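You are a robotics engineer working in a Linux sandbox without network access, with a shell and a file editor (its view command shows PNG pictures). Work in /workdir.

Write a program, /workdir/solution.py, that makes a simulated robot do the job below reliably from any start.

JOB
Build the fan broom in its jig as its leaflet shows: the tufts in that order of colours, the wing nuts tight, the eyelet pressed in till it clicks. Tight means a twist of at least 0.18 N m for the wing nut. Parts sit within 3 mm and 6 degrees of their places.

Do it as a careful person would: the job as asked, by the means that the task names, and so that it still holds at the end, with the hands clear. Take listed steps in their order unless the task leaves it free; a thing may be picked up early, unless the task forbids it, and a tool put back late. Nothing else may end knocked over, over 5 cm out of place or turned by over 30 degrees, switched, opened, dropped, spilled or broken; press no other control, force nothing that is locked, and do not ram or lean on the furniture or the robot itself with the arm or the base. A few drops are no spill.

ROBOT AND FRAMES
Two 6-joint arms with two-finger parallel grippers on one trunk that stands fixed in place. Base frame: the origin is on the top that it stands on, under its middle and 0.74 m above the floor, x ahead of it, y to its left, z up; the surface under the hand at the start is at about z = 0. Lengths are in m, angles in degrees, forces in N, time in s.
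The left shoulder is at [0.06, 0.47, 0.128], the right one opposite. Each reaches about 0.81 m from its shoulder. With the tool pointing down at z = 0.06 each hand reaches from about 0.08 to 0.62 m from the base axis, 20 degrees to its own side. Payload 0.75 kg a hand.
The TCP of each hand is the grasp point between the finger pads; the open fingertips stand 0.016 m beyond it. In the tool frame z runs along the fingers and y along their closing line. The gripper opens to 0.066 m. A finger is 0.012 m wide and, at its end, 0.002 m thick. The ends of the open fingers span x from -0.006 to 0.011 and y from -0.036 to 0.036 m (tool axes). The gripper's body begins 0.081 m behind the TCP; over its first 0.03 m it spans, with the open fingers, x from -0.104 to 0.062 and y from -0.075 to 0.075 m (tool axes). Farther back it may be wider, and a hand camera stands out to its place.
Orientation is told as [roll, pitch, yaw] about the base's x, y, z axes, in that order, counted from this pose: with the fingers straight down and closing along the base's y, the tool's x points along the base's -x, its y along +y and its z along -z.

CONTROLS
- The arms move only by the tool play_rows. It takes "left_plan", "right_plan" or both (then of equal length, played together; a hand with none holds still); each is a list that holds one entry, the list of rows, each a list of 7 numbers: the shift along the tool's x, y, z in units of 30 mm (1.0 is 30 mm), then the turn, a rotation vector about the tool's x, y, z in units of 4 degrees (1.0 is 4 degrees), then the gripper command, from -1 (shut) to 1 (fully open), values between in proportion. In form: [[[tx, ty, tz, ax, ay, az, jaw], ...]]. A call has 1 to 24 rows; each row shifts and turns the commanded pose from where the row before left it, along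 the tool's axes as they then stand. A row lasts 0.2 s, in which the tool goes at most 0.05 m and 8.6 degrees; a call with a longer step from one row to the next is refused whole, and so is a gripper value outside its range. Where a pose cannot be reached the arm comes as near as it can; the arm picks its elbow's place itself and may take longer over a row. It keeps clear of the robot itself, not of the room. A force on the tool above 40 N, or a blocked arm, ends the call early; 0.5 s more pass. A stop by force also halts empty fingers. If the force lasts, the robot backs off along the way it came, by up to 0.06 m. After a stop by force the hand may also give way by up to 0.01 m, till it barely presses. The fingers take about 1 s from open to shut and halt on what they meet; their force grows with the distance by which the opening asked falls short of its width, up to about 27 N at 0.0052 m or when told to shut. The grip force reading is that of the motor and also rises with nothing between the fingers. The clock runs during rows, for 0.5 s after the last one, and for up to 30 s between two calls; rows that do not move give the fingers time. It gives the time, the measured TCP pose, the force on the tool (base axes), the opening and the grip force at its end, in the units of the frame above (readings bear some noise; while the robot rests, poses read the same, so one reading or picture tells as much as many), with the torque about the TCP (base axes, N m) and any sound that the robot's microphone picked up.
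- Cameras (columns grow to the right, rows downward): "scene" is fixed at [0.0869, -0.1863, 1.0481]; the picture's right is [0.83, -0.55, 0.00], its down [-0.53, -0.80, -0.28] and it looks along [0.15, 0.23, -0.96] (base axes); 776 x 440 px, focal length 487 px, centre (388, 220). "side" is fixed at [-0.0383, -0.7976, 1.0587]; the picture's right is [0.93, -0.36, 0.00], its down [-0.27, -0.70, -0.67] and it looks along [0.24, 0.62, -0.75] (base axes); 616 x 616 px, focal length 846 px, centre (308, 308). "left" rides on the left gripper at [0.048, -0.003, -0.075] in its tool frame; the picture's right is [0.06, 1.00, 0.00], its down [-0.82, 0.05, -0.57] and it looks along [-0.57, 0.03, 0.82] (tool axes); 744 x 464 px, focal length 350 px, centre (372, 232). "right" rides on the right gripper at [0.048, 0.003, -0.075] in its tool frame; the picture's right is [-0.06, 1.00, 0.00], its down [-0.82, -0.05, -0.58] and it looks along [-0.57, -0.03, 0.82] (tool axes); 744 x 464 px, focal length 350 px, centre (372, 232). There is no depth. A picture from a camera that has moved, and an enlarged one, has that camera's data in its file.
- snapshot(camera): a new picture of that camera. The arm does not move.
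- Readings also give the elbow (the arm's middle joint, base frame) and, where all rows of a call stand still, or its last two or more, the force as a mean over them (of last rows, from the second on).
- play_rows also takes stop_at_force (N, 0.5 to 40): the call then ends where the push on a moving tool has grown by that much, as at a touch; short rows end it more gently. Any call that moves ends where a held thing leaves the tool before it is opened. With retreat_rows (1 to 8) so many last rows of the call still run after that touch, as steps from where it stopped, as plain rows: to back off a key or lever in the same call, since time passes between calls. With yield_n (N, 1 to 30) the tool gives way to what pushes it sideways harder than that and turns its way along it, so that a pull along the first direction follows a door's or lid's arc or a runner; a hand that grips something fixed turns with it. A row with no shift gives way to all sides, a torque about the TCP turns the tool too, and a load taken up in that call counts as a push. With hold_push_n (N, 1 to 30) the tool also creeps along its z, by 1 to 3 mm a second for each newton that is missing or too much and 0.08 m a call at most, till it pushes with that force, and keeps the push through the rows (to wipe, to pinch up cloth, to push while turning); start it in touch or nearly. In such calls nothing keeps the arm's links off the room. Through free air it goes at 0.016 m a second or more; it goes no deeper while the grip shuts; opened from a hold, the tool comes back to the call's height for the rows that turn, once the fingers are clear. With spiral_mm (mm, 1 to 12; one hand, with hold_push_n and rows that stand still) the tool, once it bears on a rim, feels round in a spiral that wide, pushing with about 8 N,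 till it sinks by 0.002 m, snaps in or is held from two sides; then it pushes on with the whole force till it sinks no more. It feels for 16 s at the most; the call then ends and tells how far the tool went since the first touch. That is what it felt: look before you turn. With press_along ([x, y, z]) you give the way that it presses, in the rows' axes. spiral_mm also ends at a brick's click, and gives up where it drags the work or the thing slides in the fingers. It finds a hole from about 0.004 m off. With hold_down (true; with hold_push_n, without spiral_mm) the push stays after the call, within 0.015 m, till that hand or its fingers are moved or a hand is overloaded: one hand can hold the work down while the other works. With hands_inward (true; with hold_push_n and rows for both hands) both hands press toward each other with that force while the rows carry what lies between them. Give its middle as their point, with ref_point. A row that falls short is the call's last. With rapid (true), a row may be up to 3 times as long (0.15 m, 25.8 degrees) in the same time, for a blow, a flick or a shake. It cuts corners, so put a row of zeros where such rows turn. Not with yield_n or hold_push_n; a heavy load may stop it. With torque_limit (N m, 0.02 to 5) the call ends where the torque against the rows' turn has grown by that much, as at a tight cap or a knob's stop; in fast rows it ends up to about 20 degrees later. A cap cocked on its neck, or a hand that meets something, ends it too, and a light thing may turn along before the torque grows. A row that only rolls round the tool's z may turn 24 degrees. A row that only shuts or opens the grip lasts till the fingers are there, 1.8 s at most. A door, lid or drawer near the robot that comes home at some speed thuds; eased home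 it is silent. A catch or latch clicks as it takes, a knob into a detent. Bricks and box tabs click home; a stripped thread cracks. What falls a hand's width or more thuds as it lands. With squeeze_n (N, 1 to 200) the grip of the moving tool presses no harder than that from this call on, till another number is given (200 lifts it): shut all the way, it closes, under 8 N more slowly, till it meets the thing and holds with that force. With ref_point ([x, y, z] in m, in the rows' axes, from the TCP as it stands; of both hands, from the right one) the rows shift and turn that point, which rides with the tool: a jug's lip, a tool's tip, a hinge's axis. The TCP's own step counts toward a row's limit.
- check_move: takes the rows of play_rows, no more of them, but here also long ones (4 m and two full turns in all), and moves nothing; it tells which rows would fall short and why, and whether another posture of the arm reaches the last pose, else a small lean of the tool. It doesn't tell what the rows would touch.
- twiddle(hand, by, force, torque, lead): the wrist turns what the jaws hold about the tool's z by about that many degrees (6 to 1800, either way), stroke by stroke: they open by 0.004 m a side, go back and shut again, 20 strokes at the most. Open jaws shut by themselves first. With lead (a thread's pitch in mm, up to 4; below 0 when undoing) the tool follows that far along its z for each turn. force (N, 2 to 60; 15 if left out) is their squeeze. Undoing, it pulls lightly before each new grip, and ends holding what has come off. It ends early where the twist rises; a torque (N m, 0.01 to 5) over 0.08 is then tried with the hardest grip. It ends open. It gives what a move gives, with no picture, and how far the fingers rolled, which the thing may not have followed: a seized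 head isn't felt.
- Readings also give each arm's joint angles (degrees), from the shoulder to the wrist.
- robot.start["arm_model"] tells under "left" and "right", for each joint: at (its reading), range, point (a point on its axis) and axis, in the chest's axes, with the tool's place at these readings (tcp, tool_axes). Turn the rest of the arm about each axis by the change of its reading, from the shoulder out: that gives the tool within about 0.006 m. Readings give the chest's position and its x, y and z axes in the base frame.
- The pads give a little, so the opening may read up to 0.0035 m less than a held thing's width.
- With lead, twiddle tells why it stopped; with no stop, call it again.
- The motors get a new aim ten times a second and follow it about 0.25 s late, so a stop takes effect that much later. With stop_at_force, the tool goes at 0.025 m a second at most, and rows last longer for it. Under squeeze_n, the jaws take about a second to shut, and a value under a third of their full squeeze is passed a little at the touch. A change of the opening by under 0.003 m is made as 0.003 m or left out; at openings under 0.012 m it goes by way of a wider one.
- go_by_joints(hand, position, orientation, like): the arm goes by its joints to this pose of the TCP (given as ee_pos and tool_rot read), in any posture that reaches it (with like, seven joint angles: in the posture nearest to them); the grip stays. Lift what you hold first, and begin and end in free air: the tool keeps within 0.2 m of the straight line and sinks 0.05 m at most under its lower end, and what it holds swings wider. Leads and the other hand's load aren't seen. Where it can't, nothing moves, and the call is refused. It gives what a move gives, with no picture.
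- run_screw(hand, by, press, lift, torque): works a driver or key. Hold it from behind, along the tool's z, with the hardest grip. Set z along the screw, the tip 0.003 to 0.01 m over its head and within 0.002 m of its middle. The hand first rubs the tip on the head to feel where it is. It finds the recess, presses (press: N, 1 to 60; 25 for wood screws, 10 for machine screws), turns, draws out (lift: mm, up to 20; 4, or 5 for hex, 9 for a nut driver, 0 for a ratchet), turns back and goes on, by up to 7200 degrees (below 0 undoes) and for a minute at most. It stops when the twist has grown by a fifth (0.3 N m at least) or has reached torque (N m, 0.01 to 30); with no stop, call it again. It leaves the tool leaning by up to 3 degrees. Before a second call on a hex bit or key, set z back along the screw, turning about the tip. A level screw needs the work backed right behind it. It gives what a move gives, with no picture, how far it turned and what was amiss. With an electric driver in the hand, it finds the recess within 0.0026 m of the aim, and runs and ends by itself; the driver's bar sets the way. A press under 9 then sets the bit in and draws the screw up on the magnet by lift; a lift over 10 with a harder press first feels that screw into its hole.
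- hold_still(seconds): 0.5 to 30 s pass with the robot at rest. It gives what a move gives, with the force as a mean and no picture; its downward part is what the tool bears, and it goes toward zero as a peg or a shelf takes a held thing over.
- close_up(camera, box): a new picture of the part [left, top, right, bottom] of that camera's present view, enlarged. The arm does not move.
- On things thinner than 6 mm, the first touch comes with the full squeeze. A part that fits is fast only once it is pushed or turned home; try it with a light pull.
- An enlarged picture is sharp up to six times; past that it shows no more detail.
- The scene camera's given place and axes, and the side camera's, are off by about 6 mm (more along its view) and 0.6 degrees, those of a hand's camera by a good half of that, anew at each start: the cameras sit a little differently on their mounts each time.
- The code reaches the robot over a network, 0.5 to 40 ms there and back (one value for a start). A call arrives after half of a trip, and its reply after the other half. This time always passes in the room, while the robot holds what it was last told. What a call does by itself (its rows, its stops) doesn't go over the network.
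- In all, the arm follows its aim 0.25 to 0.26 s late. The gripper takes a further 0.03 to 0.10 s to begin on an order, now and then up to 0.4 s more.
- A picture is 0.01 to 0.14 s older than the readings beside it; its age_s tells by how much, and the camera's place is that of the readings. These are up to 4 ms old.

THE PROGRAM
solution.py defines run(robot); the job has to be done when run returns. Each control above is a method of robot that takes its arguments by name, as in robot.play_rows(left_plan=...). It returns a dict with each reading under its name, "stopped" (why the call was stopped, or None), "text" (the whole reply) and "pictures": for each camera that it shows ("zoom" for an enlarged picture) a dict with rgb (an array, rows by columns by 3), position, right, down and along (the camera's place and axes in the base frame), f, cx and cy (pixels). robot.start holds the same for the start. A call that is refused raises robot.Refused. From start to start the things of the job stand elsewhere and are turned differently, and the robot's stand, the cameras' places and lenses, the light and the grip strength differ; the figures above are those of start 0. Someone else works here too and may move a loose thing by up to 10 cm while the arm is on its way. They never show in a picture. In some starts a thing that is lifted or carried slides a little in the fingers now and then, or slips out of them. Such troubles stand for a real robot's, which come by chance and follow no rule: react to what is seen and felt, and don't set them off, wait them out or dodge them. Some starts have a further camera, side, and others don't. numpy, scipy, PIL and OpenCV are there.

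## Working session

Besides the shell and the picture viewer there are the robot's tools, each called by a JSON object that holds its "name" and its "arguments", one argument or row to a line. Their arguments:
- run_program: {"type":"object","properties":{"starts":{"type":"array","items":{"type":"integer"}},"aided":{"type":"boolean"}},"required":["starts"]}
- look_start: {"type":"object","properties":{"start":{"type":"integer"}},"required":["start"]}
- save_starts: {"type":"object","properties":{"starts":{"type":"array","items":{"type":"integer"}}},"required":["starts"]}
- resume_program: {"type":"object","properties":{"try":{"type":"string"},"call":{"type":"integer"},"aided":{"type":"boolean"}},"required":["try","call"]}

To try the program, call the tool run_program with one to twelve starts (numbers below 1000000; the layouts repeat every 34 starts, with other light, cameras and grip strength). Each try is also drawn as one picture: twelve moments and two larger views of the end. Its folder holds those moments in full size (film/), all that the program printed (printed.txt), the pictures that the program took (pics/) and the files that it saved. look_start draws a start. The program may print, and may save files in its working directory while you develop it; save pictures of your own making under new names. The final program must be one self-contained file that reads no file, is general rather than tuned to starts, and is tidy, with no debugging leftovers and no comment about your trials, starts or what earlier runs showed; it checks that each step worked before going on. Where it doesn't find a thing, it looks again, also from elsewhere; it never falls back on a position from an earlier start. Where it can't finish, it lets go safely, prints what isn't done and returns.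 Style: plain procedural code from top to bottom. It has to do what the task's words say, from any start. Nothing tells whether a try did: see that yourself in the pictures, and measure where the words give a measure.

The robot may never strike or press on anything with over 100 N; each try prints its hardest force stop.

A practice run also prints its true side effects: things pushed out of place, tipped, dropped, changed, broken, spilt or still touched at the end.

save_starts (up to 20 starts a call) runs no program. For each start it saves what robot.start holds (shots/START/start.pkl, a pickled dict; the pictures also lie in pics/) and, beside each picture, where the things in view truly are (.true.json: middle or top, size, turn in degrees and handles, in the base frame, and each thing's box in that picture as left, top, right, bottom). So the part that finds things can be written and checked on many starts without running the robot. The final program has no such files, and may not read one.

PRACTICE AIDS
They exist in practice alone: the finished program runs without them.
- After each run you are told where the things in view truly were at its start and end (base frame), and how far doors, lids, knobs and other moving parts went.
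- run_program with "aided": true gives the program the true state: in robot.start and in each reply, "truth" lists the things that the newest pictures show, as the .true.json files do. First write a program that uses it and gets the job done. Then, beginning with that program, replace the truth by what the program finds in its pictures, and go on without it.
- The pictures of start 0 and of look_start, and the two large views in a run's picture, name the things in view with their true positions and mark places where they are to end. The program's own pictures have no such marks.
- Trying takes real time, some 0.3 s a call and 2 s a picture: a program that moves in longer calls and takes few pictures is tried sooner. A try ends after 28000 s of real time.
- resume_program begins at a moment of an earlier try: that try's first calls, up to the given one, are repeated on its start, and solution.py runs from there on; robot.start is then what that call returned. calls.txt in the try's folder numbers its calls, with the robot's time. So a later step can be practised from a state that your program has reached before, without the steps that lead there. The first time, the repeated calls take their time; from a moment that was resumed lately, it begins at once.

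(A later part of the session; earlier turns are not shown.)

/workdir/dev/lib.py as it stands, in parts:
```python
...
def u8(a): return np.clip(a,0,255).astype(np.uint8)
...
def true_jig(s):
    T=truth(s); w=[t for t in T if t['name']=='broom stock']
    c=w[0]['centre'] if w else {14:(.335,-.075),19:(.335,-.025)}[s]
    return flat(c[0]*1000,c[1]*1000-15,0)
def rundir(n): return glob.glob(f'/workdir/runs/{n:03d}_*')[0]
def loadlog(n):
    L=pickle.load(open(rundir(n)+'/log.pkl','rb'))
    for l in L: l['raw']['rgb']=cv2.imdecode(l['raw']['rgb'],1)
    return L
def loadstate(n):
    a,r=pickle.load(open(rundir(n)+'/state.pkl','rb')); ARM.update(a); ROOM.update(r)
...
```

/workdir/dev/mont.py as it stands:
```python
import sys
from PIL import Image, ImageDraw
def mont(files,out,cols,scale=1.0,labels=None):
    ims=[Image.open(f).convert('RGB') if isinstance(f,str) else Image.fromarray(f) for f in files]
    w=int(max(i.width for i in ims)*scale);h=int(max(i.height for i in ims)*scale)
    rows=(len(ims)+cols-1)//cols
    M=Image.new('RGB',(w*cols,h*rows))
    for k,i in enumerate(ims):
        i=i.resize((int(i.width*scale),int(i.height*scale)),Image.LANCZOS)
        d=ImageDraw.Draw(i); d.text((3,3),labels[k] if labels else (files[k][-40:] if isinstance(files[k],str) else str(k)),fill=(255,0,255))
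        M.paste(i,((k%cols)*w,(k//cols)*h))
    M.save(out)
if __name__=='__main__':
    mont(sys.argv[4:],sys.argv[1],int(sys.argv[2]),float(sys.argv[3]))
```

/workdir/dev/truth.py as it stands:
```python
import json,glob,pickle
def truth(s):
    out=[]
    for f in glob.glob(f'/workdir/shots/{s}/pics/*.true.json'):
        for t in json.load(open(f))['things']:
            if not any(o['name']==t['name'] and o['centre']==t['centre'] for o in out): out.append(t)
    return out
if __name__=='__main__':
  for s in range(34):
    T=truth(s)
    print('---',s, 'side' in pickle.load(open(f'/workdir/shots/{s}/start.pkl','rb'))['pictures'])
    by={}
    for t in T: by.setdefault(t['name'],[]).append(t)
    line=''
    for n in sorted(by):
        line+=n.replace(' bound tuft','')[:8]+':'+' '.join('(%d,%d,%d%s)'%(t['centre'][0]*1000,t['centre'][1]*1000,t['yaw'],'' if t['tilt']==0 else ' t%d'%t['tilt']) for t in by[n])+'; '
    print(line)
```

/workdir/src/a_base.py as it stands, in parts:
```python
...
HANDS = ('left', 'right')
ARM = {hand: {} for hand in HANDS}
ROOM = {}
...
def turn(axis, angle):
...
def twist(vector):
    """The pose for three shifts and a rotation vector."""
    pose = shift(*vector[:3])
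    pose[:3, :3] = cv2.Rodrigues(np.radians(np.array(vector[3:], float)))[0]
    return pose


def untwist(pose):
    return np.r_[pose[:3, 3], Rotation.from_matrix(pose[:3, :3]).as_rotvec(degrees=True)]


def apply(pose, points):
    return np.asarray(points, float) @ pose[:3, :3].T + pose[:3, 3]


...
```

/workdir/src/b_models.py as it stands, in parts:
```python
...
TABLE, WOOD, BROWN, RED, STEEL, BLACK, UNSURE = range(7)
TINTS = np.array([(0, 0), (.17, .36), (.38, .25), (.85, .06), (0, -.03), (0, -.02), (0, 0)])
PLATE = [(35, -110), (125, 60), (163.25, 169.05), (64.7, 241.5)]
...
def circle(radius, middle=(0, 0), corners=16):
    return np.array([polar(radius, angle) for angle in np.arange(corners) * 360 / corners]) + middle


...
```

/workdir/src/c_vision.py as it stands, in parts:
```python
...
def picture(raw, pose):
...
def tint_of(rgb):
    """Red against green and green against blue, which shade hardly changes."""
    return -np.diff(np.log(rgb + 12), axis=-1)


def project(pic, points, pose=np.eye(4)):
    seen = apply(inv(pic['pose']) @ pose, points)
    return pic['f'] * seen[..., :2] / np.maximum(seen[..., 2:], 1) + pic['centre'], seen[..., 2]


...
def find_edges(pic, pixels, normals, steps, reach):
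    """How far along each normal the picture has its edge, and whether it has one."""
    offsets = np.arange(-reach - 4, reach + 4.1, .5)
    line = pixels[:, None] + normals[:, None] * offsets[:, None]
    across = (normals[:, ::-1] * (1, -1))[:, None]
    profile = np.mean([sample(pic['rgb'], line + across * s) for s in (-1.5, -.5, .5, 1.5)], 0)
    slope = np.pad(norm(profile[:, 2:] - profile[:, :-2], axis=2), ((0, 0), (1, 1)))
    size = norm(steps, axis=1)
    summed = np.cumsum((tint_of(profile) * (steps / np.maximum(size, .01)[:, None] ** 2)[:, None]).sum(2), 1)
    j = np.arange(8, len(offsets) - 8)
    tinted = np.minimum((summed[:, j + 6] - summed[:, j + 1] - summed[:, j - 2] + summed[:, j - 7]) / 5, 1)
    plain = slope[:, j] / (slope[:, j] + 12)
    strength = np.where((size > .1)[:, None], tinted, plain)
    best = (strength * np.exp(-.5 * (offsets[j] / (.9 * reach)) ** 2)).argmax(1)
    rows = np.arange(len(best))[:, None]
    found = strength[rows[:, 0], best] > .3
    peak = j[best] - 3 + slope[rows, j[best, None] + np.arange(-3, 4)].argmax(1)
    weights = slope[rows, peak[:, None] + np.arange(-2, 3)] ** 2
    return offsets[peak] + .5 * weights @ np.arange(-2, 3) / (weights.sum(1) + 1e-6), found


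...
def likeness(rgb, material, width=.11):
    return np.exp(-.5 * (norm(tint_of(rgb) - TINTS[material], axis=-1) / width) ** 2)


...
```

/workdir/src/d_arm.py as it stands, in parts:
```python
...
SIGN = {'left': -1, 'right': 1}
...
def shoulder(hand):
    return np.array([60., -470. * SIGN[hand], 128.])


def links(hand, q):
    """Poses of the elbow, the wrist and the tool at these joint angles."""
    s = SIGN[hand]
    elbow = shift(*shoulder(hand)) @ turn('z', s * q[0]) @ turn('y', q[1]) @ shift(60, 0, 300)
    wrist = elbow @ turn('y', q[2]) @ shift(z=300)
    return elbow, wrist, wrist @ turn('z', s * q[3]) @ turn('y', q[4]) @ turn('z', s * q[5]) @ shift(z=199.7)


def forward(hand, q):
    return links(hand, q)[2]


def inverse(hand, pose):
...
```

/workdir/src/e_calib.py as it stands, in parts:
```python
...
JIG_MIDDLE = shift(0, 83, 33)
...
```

```bash
cd /workdir; sed -i "s#^def rundir(n).*#def rundir(n): return glob.glob(f'/workdir/runs/{n:03d}_*')[0] if isinstance(n,int) else '/workdir/runs/%03d_start%d'%n#" dev/lib.py
cat > /tmp/t.py <<'E'
exec(open('/workdir/dev/lib.py').read())
def grav(h,q):
    e,w,t=links(h,q); s=SIGN[h]; sh=shoulder(h); z=np.array([0,0,-9.8e-3])
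    ms=[(0.8,sh+(e[:3,3]-sh)*.7),(0.7,(e[:3,3]+w[:3,3])/2),(0.8,apply(t,[-10,0,-130]))]
    T=lambda o,ax,k:sum(np.cross(c-o,m*z)@ax for m,c in ms[k:])
    return np.array([0,T(sh,e[:3,1],0),T(e[:3,3],e[:3,1],1),T(w[:3,3],s*w[:3,2],2),T(w[:3,3],(w@turn('z',s*q[3]))[:3,1],2),T(t[:3,3],s*t[:3,2],2)])
for s in (3,7,29):
    loadstate((11,s)); L=loadlog((11,s)); C=pickle.load(open(rundir((11,s))+'/calls.pkl','rb')); J=true_jig(s)
    for h in HANDS:
        V=[v for v in ROOM['views'] if v[0]==h]; LL=[l for l in L if l['camera']==h and 'jig' in l['note']]
        D=[]
        for l in LL:
            c=l['call']-1; q=C[c][2][h][0]; prev=[C[k][2][h][0] for k in range(c,-1,-1) if np.abs(C[k][2][h][0]-q).max()>1][0]
            D.append(np.sign(q-prev))
        G=[grav(h,v[1]) for v in V]; SG=[np.tanh(g/.05) for g in G]
        def res(x,u):
            m=ARM[h]['given mount']@twist(x[6:12])
            return np.array([untwist(inv(J@JIG_MIDDLE)@forward(h,v[1]+x[:6]+u[0]*x[12:18]*g+u[1]*x[18:24]*d+u[2]*x[24:30]*sg)@m@v[2]@JIG_MIDDLE)*[1,1,1,3,3,3] for v,g,d,sg in zip(V,G,D,SG)])
        for u in ((0,0,0),(1,0,0),(0,1,0),(0,0,1),(1,1,1)):
            x=least_squares(lambda x:np.r_[res(x,u).ravel(),x*np.r_[[.15]*6,[.06]*3,[.7]*3,[.5]*18]],np.zeros(30)).x
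            print(s,h,u,res(x,u).std(0),'off',x[:6],'g',x[12:18] if u[0] else '','dir',x[18:24] if u[1] else '','sg',x[24:] if u[2] else '')
        if s==3 and h=='right':
            x=least_squares(lambda x:np.r_[res(x,(0,0,0)).ravel(),x*np.r_[[.15]*6,[.06]*3,[.7]*3,[.5]*18]],np.zeros(30)).x
            for v,d,g in zip(V,D,G): print(v[1].round(0),inverse(h,J@inv(v[2])@inv(ARM[h]['given mount']@twist(x[6:12])))-v[1]-x[:6],d,g)
E
python3 /tmp/t.py
```

```text
3 left (0, 0, 0) [1.09 0.94 1.24 0.47 0.62 0.88] off [ 0.26  0.88 -0.98 -1.79  0.86 -1.67] g  dir  sg 
3 left (1, 0, 0) [1.12 0.96 0.71 0.6  0.54 0.78] off [ 0.25  1.72  2.16 -1.76  0.83 -1.67] g [-0.   -0.1  -0.94  1.04  0.99 -0.13] dir  sg 
3 left (0, 1, 0) [0.53 0.75 1.07 0.39 0.35 0.6 ] off [ 0.2   1.29 -0.92 -1.77  0.47 -1.53] g  dir [-0.15 -0.08  0.03 -0.08  0.   -0.26] sg 
3 left (0, 0, 1) [1.17 0.86 1.17 0.49 0.44 0.67] off [ 0.26  0.65 -0.92 -1.8   0.75 -1.66] g  dir  sg [-0.    0.06 -0.08  0.15  0.31 -1.56]
3 left (1, 1, 1) [0.34 0.53 0.63 0.37 0.27 0.48] off [ 0.2   2.28  4.55 -1.77  0.11 -1.56] g [-0.   -0.16 -1.68 -0.15 -1.07  0.02] dir [-0.2  -0.    0.02 -0.    0.01 -0.15] sg [0.   0.21 0.41 0.4  0.49 0.4 ]
3 right (0, 0, 0) [0.88 1.09 0.98 0.27 0.34 0.96] off [-0.54 -0.28  0.32  1.44  0.14 -0.42] g  dir  sg 
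3 right (1, 0, 0) [0.91 1.11 0.93 0.23 0.31 0.87] off [-0.54 -0.56  0.15  1.42  0.24 -0.41] g [-0.    0.03  0.03  1.1   0.44 -0.11] dir  sg 
3 right (0, 1, 0) [0.8  1.13 0.85 0.29 0.17 0.74] off [-0.54 -0.23  0.41  1.42 -0.06 -0.45] g  dir [-0.09 -0.07 -0.02 -0.09 -0.02 -0.12] sg 
3 right (0, 0, 1) [0.91 1.1  0.97 0.19 0.3  0.82] off [-0.55 -0.31  0.23  1.44  0.22 -0.43] g  dir  sg [-0.   -0.03  0.02  0.1   0.06 -1.3 ]
3 right (1, 1, 1) [0.74 1.07 0.7  0.29 0.28 0.71] off [-0.54 -0.5   0.96  1.43  0.   -0.46] g [ 0.    0.04 -0.19  0.12 -0.51 -0.03] dir [-0.11 -0.11 -0.06 -0.05 -0.03 -0.08] sg [ 0.   -0.05  0.09  0.14  0.13 -0.53]
[ 57.  28.  54.  -0. 107.   0.] [-0.47 -0.1   0.12  0.04  0.09 -0.07] [ 1.  1. -1. -1.  1.  1.] [ 0.    7.24  3.34  0.   -0.01 -0.  ]
[ 53.  26.  70.  -1.  82. -94.] [ 0.15 -0.01  0.07 -0.09 -0.07  0.31] [-1. -1.  1. -1. -1. -1.] [ 0.    7.14  3.38 -0.07  0.01 -0.  ]
[59. 26. 69. -2. 84. 93.] [-0.02 -0.02  0.16  0.1  -0.16 -0.4 ] [ 1. -1. -1. -1.  1.  1.] [0.   7.15 3.38 0.09 0.01 0.  ]
[  63.    1.  113.  -25.   33. -143.] [ 0.08  0.09 -0.02 -0.09  0.05  0.34] [ 1. -1.  1. -1. -1. -1.] [0.   4.64 3.33 0.1  0.2  0.  ]
[ 49.   0. 115.  23.  33. 140.] [-0.08 -0.08  0.08  0.16 -0.13 -0.55] [-1. -1.  1.  1. -1.  1.] [ 0.    4.54  3.3  -0.08  0.21  0.  ]
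[ 58. -12. 103.  -2.  73.   1.] [ 0.17  0.17 -0.21 -0.01  0.09  0.25] [ 1. -1. -1. -1.  1. -1.] [ 0.    3.5   3.61  0.02  0.23 -0.  ]
[57. 11. 95. -1. 62.  1.] [ 0.06 -0.47  0.12 -0.06  0.35  0.1 ] [-1.  1. -1.  1. -1. -1.] [ 0.    5.8   3.43  0.01  0.19 -0.  ]
[ 67.  36.  60. -13.  99. -35.] [-0.04 -0.13  0.34  0.18 -0.42  0.4 ] [ 1.  1. -1. -1.  1. -1.] [ 0.    7.85  3.28  0.08 -0.08 -0.  ]
[53. 35. 62. 12. 97. 42.] [ 0.13  0.21 -0.19 -0.13  0.06 -0.46] [-1. -1.  1.  1. -1.  1.] [ 0.    7.74  3.28 -0.06 -0.07 -0.  ]
[  70.   13.   95.  -22.   63. -107.] [ 0.15  0.1   0.11 -0.26 -0.02  0.79] [ 1. -1.  1. -1. -1. -1.] [ 0.    5.84  3.28  0.11  0.05 -0.  ]
[ 52.  11.  98.  18.  59. 117.] [ 0.07  0.    0.04 -0.1  -0.07 -0.23] [-1. -1.  1.  1. -1.  1.] [ 0.    5.67  3.28 -0.08  0.07  0.  ]
[ 60.  35.  66.   0. 108.   4.] [ 0.04  0.03 -0.17  0.02  0.05  0.  ] [ 1.  1. -1. -1.  1. -1.] [ 0.    7.59  3.14  0.   -0.19 -0.  ]
7 left (0, 0, 0) [0.32 0.28 0.59 0.23 0.34 0.25] off [-0.86  0.18 -0.85  1.14  2.35  1.87] g  dir  sg 
7 left (1, 0, 0) [0.3  0.29 0.35 0.3  0.31 0.26] off [-0.86  0.72 -0.03  1.15  2.32  1.87] g [-0.   -0.06 -0.25 -0.06  0.05 -0.01] dir  sg 
7 left (0, 1, 0) [0.35 0.25 0.29 0.29 0.32 0.25] off [-0.87  0.25 -0.94  1.16  2.4   1.85] g  dir [ 0.   -0.06 -0.04  0.   -0.    0.04] sg 
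7 left (0, 0, 1) [0.32 0.28 0.58 0.23 0.34 0.25] off [-0.86  0.15 -0.78  1.14  2.35  1.87] g  dir  sg [ 0.    0.01 -0.07  0.02  0.01 -0.17]
7 left (1, 1, 1) [0.33 0.25 0.29 0.28 0.31 0.25] off [-0.87  0.45 -0.18  1.16  2.38  1.85] g [-0.   -0.04 -0.21 -0.41  0.22 -0.01] dir [ 0.   -0.03 -0.04  0.01 -0.01  0.04] sg [-0.    0.04 -0.02  0.06 -0.03 -0.24]
7 right (0, 0, 0) [0.19 0.22 0.38 0.1  0.12 0.06] off [ 0.62  0.36 -0.31 -1.77 -0.03 -0.96] g  dir  sg 
7 right (1, 0, 0) [0.16 0.19 0.1  0.12 0.18 0.05] off [ 0.62  0.67 -0.11 -1.77 -0.01 -0.96] g [ 0.   -0.03 -0.08 -0.16  0.15  0.01] dir  sg 
7 right (0, 1, 0) [0.15 0.17 0.28 0.1  0.14 0.08] off [ 0.63  0.41 -0.35 -1.78 -0.03 -0.96] g  dir [-0.02 -0.05 -0.05 -0.02 -0.03 -0.  ] sg 
7 right (0, 0, 1) [0.15 0.22 0.36 0.1  0.15 0.05] off [ 0.62  0.33 -0.32 -1.77 -0.01 -0.96] g  dir  sg [-0.    0.03 -0.03 -0.01  0.04  0.13]
7 right (1, 1, 1) [0.12 0.14 0.1  0.1  0.18 0.07] off [ 0.62  0.65  0.01 -1.78 -0.03 -0.96] g [ 0.   -0.04 -0.12 -0.01  0.11  0.01] dir [-0.02 -0.01 -0.02 -0.04 -0.02 -0.01] sg [-0.    0.06  0.   -0.04 -0.01  0.13]
29 left (0, 0, 0) [0.6  0.71 1.31 0.44 0.41 0.27] off [ 1.51 -0.66  0.77 -1.83 -2.02 -1.64] g  dir  sg 
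29 left (1, 0, 0) [0.46 0.63 0.24 0.69 0.3  0.16] off [ 1.53 -1.69  0.74 -1.83 -1.88 -1.63] g [0.   0.12 0.01 1.43 0.59 0.02] dir  sg 
29 left (0, 1, 0) [0.45 0.71 1.21 0.49 0.41 0.18] off [ 1.53 -0.71  0.78 -1.85 -1.99 -1.61] g  dir [ 0.02  0.08  0.03 -0.04  0.01 -0.08] sg 
29 left (0, 0, 1) [0.36 0.66 1.24 0.63 0.28 0.28] off [ 1.51 -0.59  0.75 -1.82 -2.05 -1.65] g  dir  sg [ 0.   -0.05  0.07  0.07 -0.11  0.44]
29 left (1, 1, 1) [0.38 0.59 0.24 0.65 0.34 0.16] off [ 1.54 -1.58  0.7  -1.86 -1.82 -1.61] g [-0.    0.12 -0.    0.34  1.33 -0.01] dir [ 0.04  0.   -0.02  0.01 -0.04 -0.07] sg [ 0.   -0.14  0.06  0.07 -0.13 -0.1 ]
29 right (0, 0, 0) [0.36 0.52 0.25 0.37 0.45 0.2 ] off [-2.03  0.25 -0.16  3.36  2.56  2.15] g  dir  sg 
29 right (1, 0, 0) [0.35 0.52 0.2  0.4  0.43 0.18] off [-2.03  0.64  0.01  3.38  2.55  2.15] g [-0.   -0.03 -0.06 -0.68 -0.25  0.01] dir  sg 
29 right (0, 1, 0) [0.37 0.46 0.26 0.35 0.46 0.19] off [-2.03  0.32 -0.15  3.37  2.49  2.14] g  dir [-0.03  0.   -0.    0.    0.03  0.02] sg 
29 right (0, 0, 1) [0.34 0.52 0.27 0.4  0.43 0.18] off [-2.03  0.28 -0.15  3.37  2.52  2.15] g  dir  sg [-0.    0.03 -0.01 -0.05  0.    0.06]
29 right (1, 1, 1) [0.38 0.45 0.16 0.34 0.46 0.18] off [-2.03  0.83  0.49  3.39  2.39  2.13] g [ 0.   -0.05 -0.2  -0.31 -0.41  0.01] dir [-0.04  0.01  0.   -0.03  0.04  0.  ] sg [-0.    0.07  0.04 -0.04  0.07  0.11]
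```

```bash
cd /workdir; cat > /tmp/t.py <<'E'
exec(open('/workdir/dev/lib.py').read())
C=pickle.load(open(rundir((11,3))+'/calls.pkl','rb'))
print([(c[0][:4],round(c[1],1)) for c in C][:40])
ims=[]
for s in (3,7,29):
    L=loadlog((11,s))
    for l in L:
        if l['tag']=='finger' and l['arm']['jaw'] in (66,22): ims.append(l['raw']['rgb'])
mont(ims,'viz/a.png',4,.62)
E
python3 /tmp/t.py
```

```text
[('play', 2.4), ('play', 1.9), ('snap', 1.5), ('play', 2.0), ('snap', 1.0), ('play', 3.5), ('snap', 1.1), ('play', 2.9), ('play', 2.9), ('snap', 0.9), ('play', 2.8), ('snap', 1.1), ('play', 0.8), ('snap', 0.7), ('play', 2.1), ('snap', 1.0), ('play', 3.1), ('play', 1.9), ('snap', 0.8), ('play', 2.5), ('snap', 0.7), ('play', 0.7), ('snap', 0.7), ('play', 0.5), ('snap', 0.9), ('play', 0.5), ('snap', 0.9), ('play', 0.6), ('snap', 0.7), ('play', 0.8), ('play', 2.4), ('play', 1.6), ('snap', 0.7), ('play', 1.9), ('snap', 0.7), ('play', 3.2), ('snap', 1.1), ('play', 3.3), ('play', 2.1), ('snap', 0.8)]
```

View /workdir/viz/a.png

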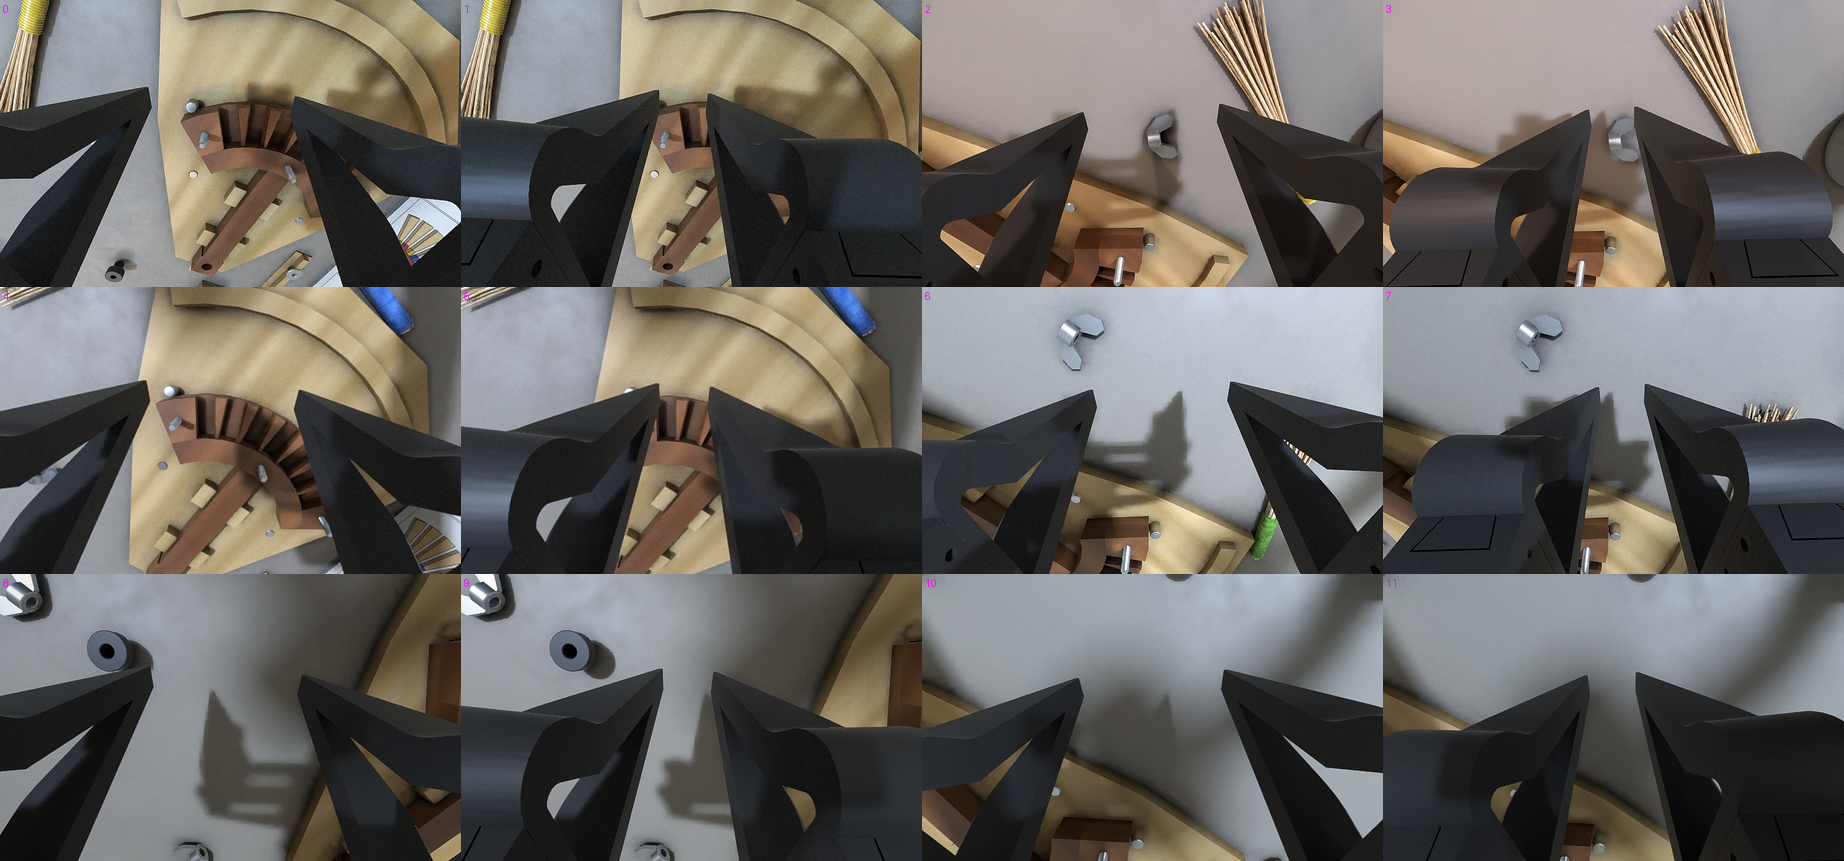

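```bash
cd /workdir; python3 - <<'E'
import re
s=open('src/b_models.py').read()
s=s.replace("TINTS = np.array([(0, 0), (.17, .36), (.38, .25), (.85, .06), (0, -.03), (0, -.02), (0, 0)])",
"TINTS = np.array([(0, 0, 0), (.17, .36, 0), (.38, .25, 0), (.85, .06, 0), (0, -.03, 0), (0, 0, -.6), (0, 0, 0)])")
open('src/b_models.py','w').write(s)
s=open('src/c_vision.py').read()
s=s.replace("""    summed = np.cumsum((tint_of(profile) * (steps""","""    colours = np.dstack([tint_of(profile), np.log(profile[..., 1] + 12)])
    summed = np.cumsum((colours * (steps""")
s=s.replace("- TINTS[material], axis","- TINTS[material, :2], axis")
open('src/c_vision.py','w').write(s)
E
cat > /tmp/t.py <<'E'
exec(open('/workdir/dev/lib.py').read())
H=[]
for s in (3,7,29):
    loadstate((11,s)); L=loadlog((11,s)); J=true_jig(s)
    for h in HANDS:
        V=[v for v in ROOM['views'] if v[0]==h]; gm=ARM[h]['given mount']
        res=lambda x:np.array([untwist(inv(J@JIG_MIDDLE)@forward(h,v[1]+x[:6])@gm@twist(x[6:12])@v[2]@JIG_MIDDLE)*[1,1,1,3,3,3] for v in V])
        x=least_squares(lambda x:np.r_[res(x).ravel(),x*np.r_[[.15]*6,[.06]*3,[.7]*3]],np.zeros(12)).x
        H.append(dict(m=gm@twist(x[6:]),m0=gm@twist(x[6:]),gm=gm,sd=.5 if s==3 else .25,pics=[(picture(l['raw'],np.eye(4)),l['arm']['jaw']) for l in L if l['tag']=='finger' and l['camera']==h]))
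def segs(p,w):
    x0,x1,y0,y1,zt,ax,ay,dx,dy=p; out=[]
    for s in (1,-1):
        f=lambda x,y,z:np.array([x,s*(y+w/2),z])
        for a,b,n in ((f(ax,ay,-20),f(x1,y1,zt),24),(f(x1,y0,zt),f(x0,y0,zt),8),(f(x0,y0,zt),f(dx,dy,-20),20)):
            for t in np.linspace(.12,.88,n): out.append((a+(b-a)*t,(b-a)*s))
    return np.array([o[0] for o in out]),np.array([o[1] for o in out])
p=np.array([-4,5,-1,1,16,15,16,-13,1.])
for reach in (10,6,4,3,3):
    M=[]
    for i,h in enumerate(H):
        for pic,w in h['pics']:
            if w<20: continue
            pic['pose']=h['m']; P,T=segs(p,w); uv=project(pic,P)[0]; d=project(pic,P+T*1e-3)[0]-uv; n=d[:,::-1]*(1,-1)/norm(d,axis=1)[:,None]
            off,ok=find_edges(pic,uv,n,np.tile([0,0,SG:=-.6],(len(n),1)),reach); off2,ok2=find_edges(pic,uv,n,np.tile([0,0,.6],(len(n),1)),reach)
            if ok2.sum()>ok.sum(): off,ok=off2,ok2
            M.append((i,pic,w,n,uv+n*off[:,None],ok))
    def res(x,split=False):
        out=[]
        for i,pic,w,n,tg,ok in M:
            pic['pose']=twist(x[9+6*i:15+6*i])@H[i]['m0']; out.append((((project(pic,segs(x[:9],w)[0])[0]-tg)*n).sum(1))[ok])
        if split: return out
        return np.concatenate(out+[x[9+6*i:15+6*i]/np.r_[[H[i]['sd']]*3,.2,.2,.4]*.6 for i in range(6)])
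    x=least_squares(res,np.r_[p,np.concatenate([untwist(h['m']@inv(h['m0'])) for h in H])],loss='cauchy',f_scale=reach/5,max_nfev=12).x; p=x[:9]
    for i,h in enumerate(H): h['m']=twist(x[9+6*i:15+6*i])@h['m0']
    print(reach,p,[round(float(np.median(np.abs(r))),2) for r in res(x,True)])
print(x[9:].reshape(6,6)); print([untwist(inv(h['gm'])@h['m']) for h in H])
ims=[]
for i in (0,3):
  for pic,w in H[i]['pics'][::2]:
    pic['pose']=H[i]['m']; im=cv2.resize(u8(255*(pic['rgb']/255)**.6),None,fx=2,fy=2,interpolation=cv2.INTER_CUBIC)
    for u,v in project(pic,segs(p,w)[0])[0]: cv2.circle(im,(int(u*2),int(v*2)),1,(0,255,0),-1)
    ims.append(im[200:700,250:1250])
mont(ims,'viz/a.png',2,.9)
E
python3 /tmp/t.py
```

```text
10 [ -2.18   7.52  -0.02   2.52  16.04  15.49  16.86 -14.5    3.31] [0.56, 0.27, 0.4, 0.11, 0.05, 0.14, 0.14, 0.09, 0.16, 0.09, 0.1, 0.08, 0.38, 0.25, 0.3, 0.12, 0.08, 0.13]
6 [ -1.43   8.58  -0.1    1.58  15.29  15.57  17.37 -14.23   3.47] [0.1, 0.07, 0.12, 0.08, 0.07, 0.11, 0.07, 0.05, 0.12, 0.07, 0.08, 0.12, 0.06, 0.06, 0.1, 0.06, 0.06, 0.12]
4 [ -1.3    8.71  -0.1    1.56  15.22  15.67  17.35 -14.07   3.46] [0.1, 0.08, 0.11, 0.08, 0.06, 0.11, 0.08, 0.05, 0.11, 0.06, 0.07, 0.12, 0.06, 0.07, 0.09, 0.06, 0.06, 0.12]
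3 [ -1.26   8.75  -0.1    1.57  15.22  15.71  17.34 -14.02   3.46] [0.09, 0.08, 0.11, 0.07, 0.06, 0.11, 0.08, 0.05, 0.11, 0.06, 0.07, 0.11, 0.05, 0.07, 0.08, 0.06, 0.05, 0.12]
3 [ -1.26   8.75  -0.1    1.58  15.22  15.71  17.34 -14.01   3.46] [0.09, 0.08, 0.11, 0.08, 0.06, 0.11, 0.08, 0.04, 0.11, 0.06, 0.07, 0.11, 0.05, 0.07, 0.09, 0.06, 0.06, 0.12]
[[-0.63 -1.27  1.33 -0.02  0.03 -0.43]
 [ 0.39  0.08 -1.19  0.11  0.08  0.32]
 [ 0.87 -0.18 -1.34  0.24 -0.07 -0.18]
 [-0.19  0.31  0.35  0.12 -0.05 -0.1 ]
 [ 0.98  0.5  -2.26 -0.16 -0.03 -0.06]
 [-0.01 -0.07 -0.04 -0.04 -0.01 -0.  ]]
[array([ 2.41,  3.67, -1.15, -0.19,  0.43, -0.16]), array([ 0.99, -3.6 , -8.77, -0.32, -0.29,  0.16]), array([ 3.58, -1.13,  2.24, -0.42, -0.01, -0.36]), array([-4.13,  1.25, -7.52, -0.46,  0.03, -0.12]), array([ 2.4 ,  0.33,  2.28,  0.07, -0.06, -0.05]), array([ 0.37,  0.18, -1.86, -0.09, -0.2 , -0.02])]
```

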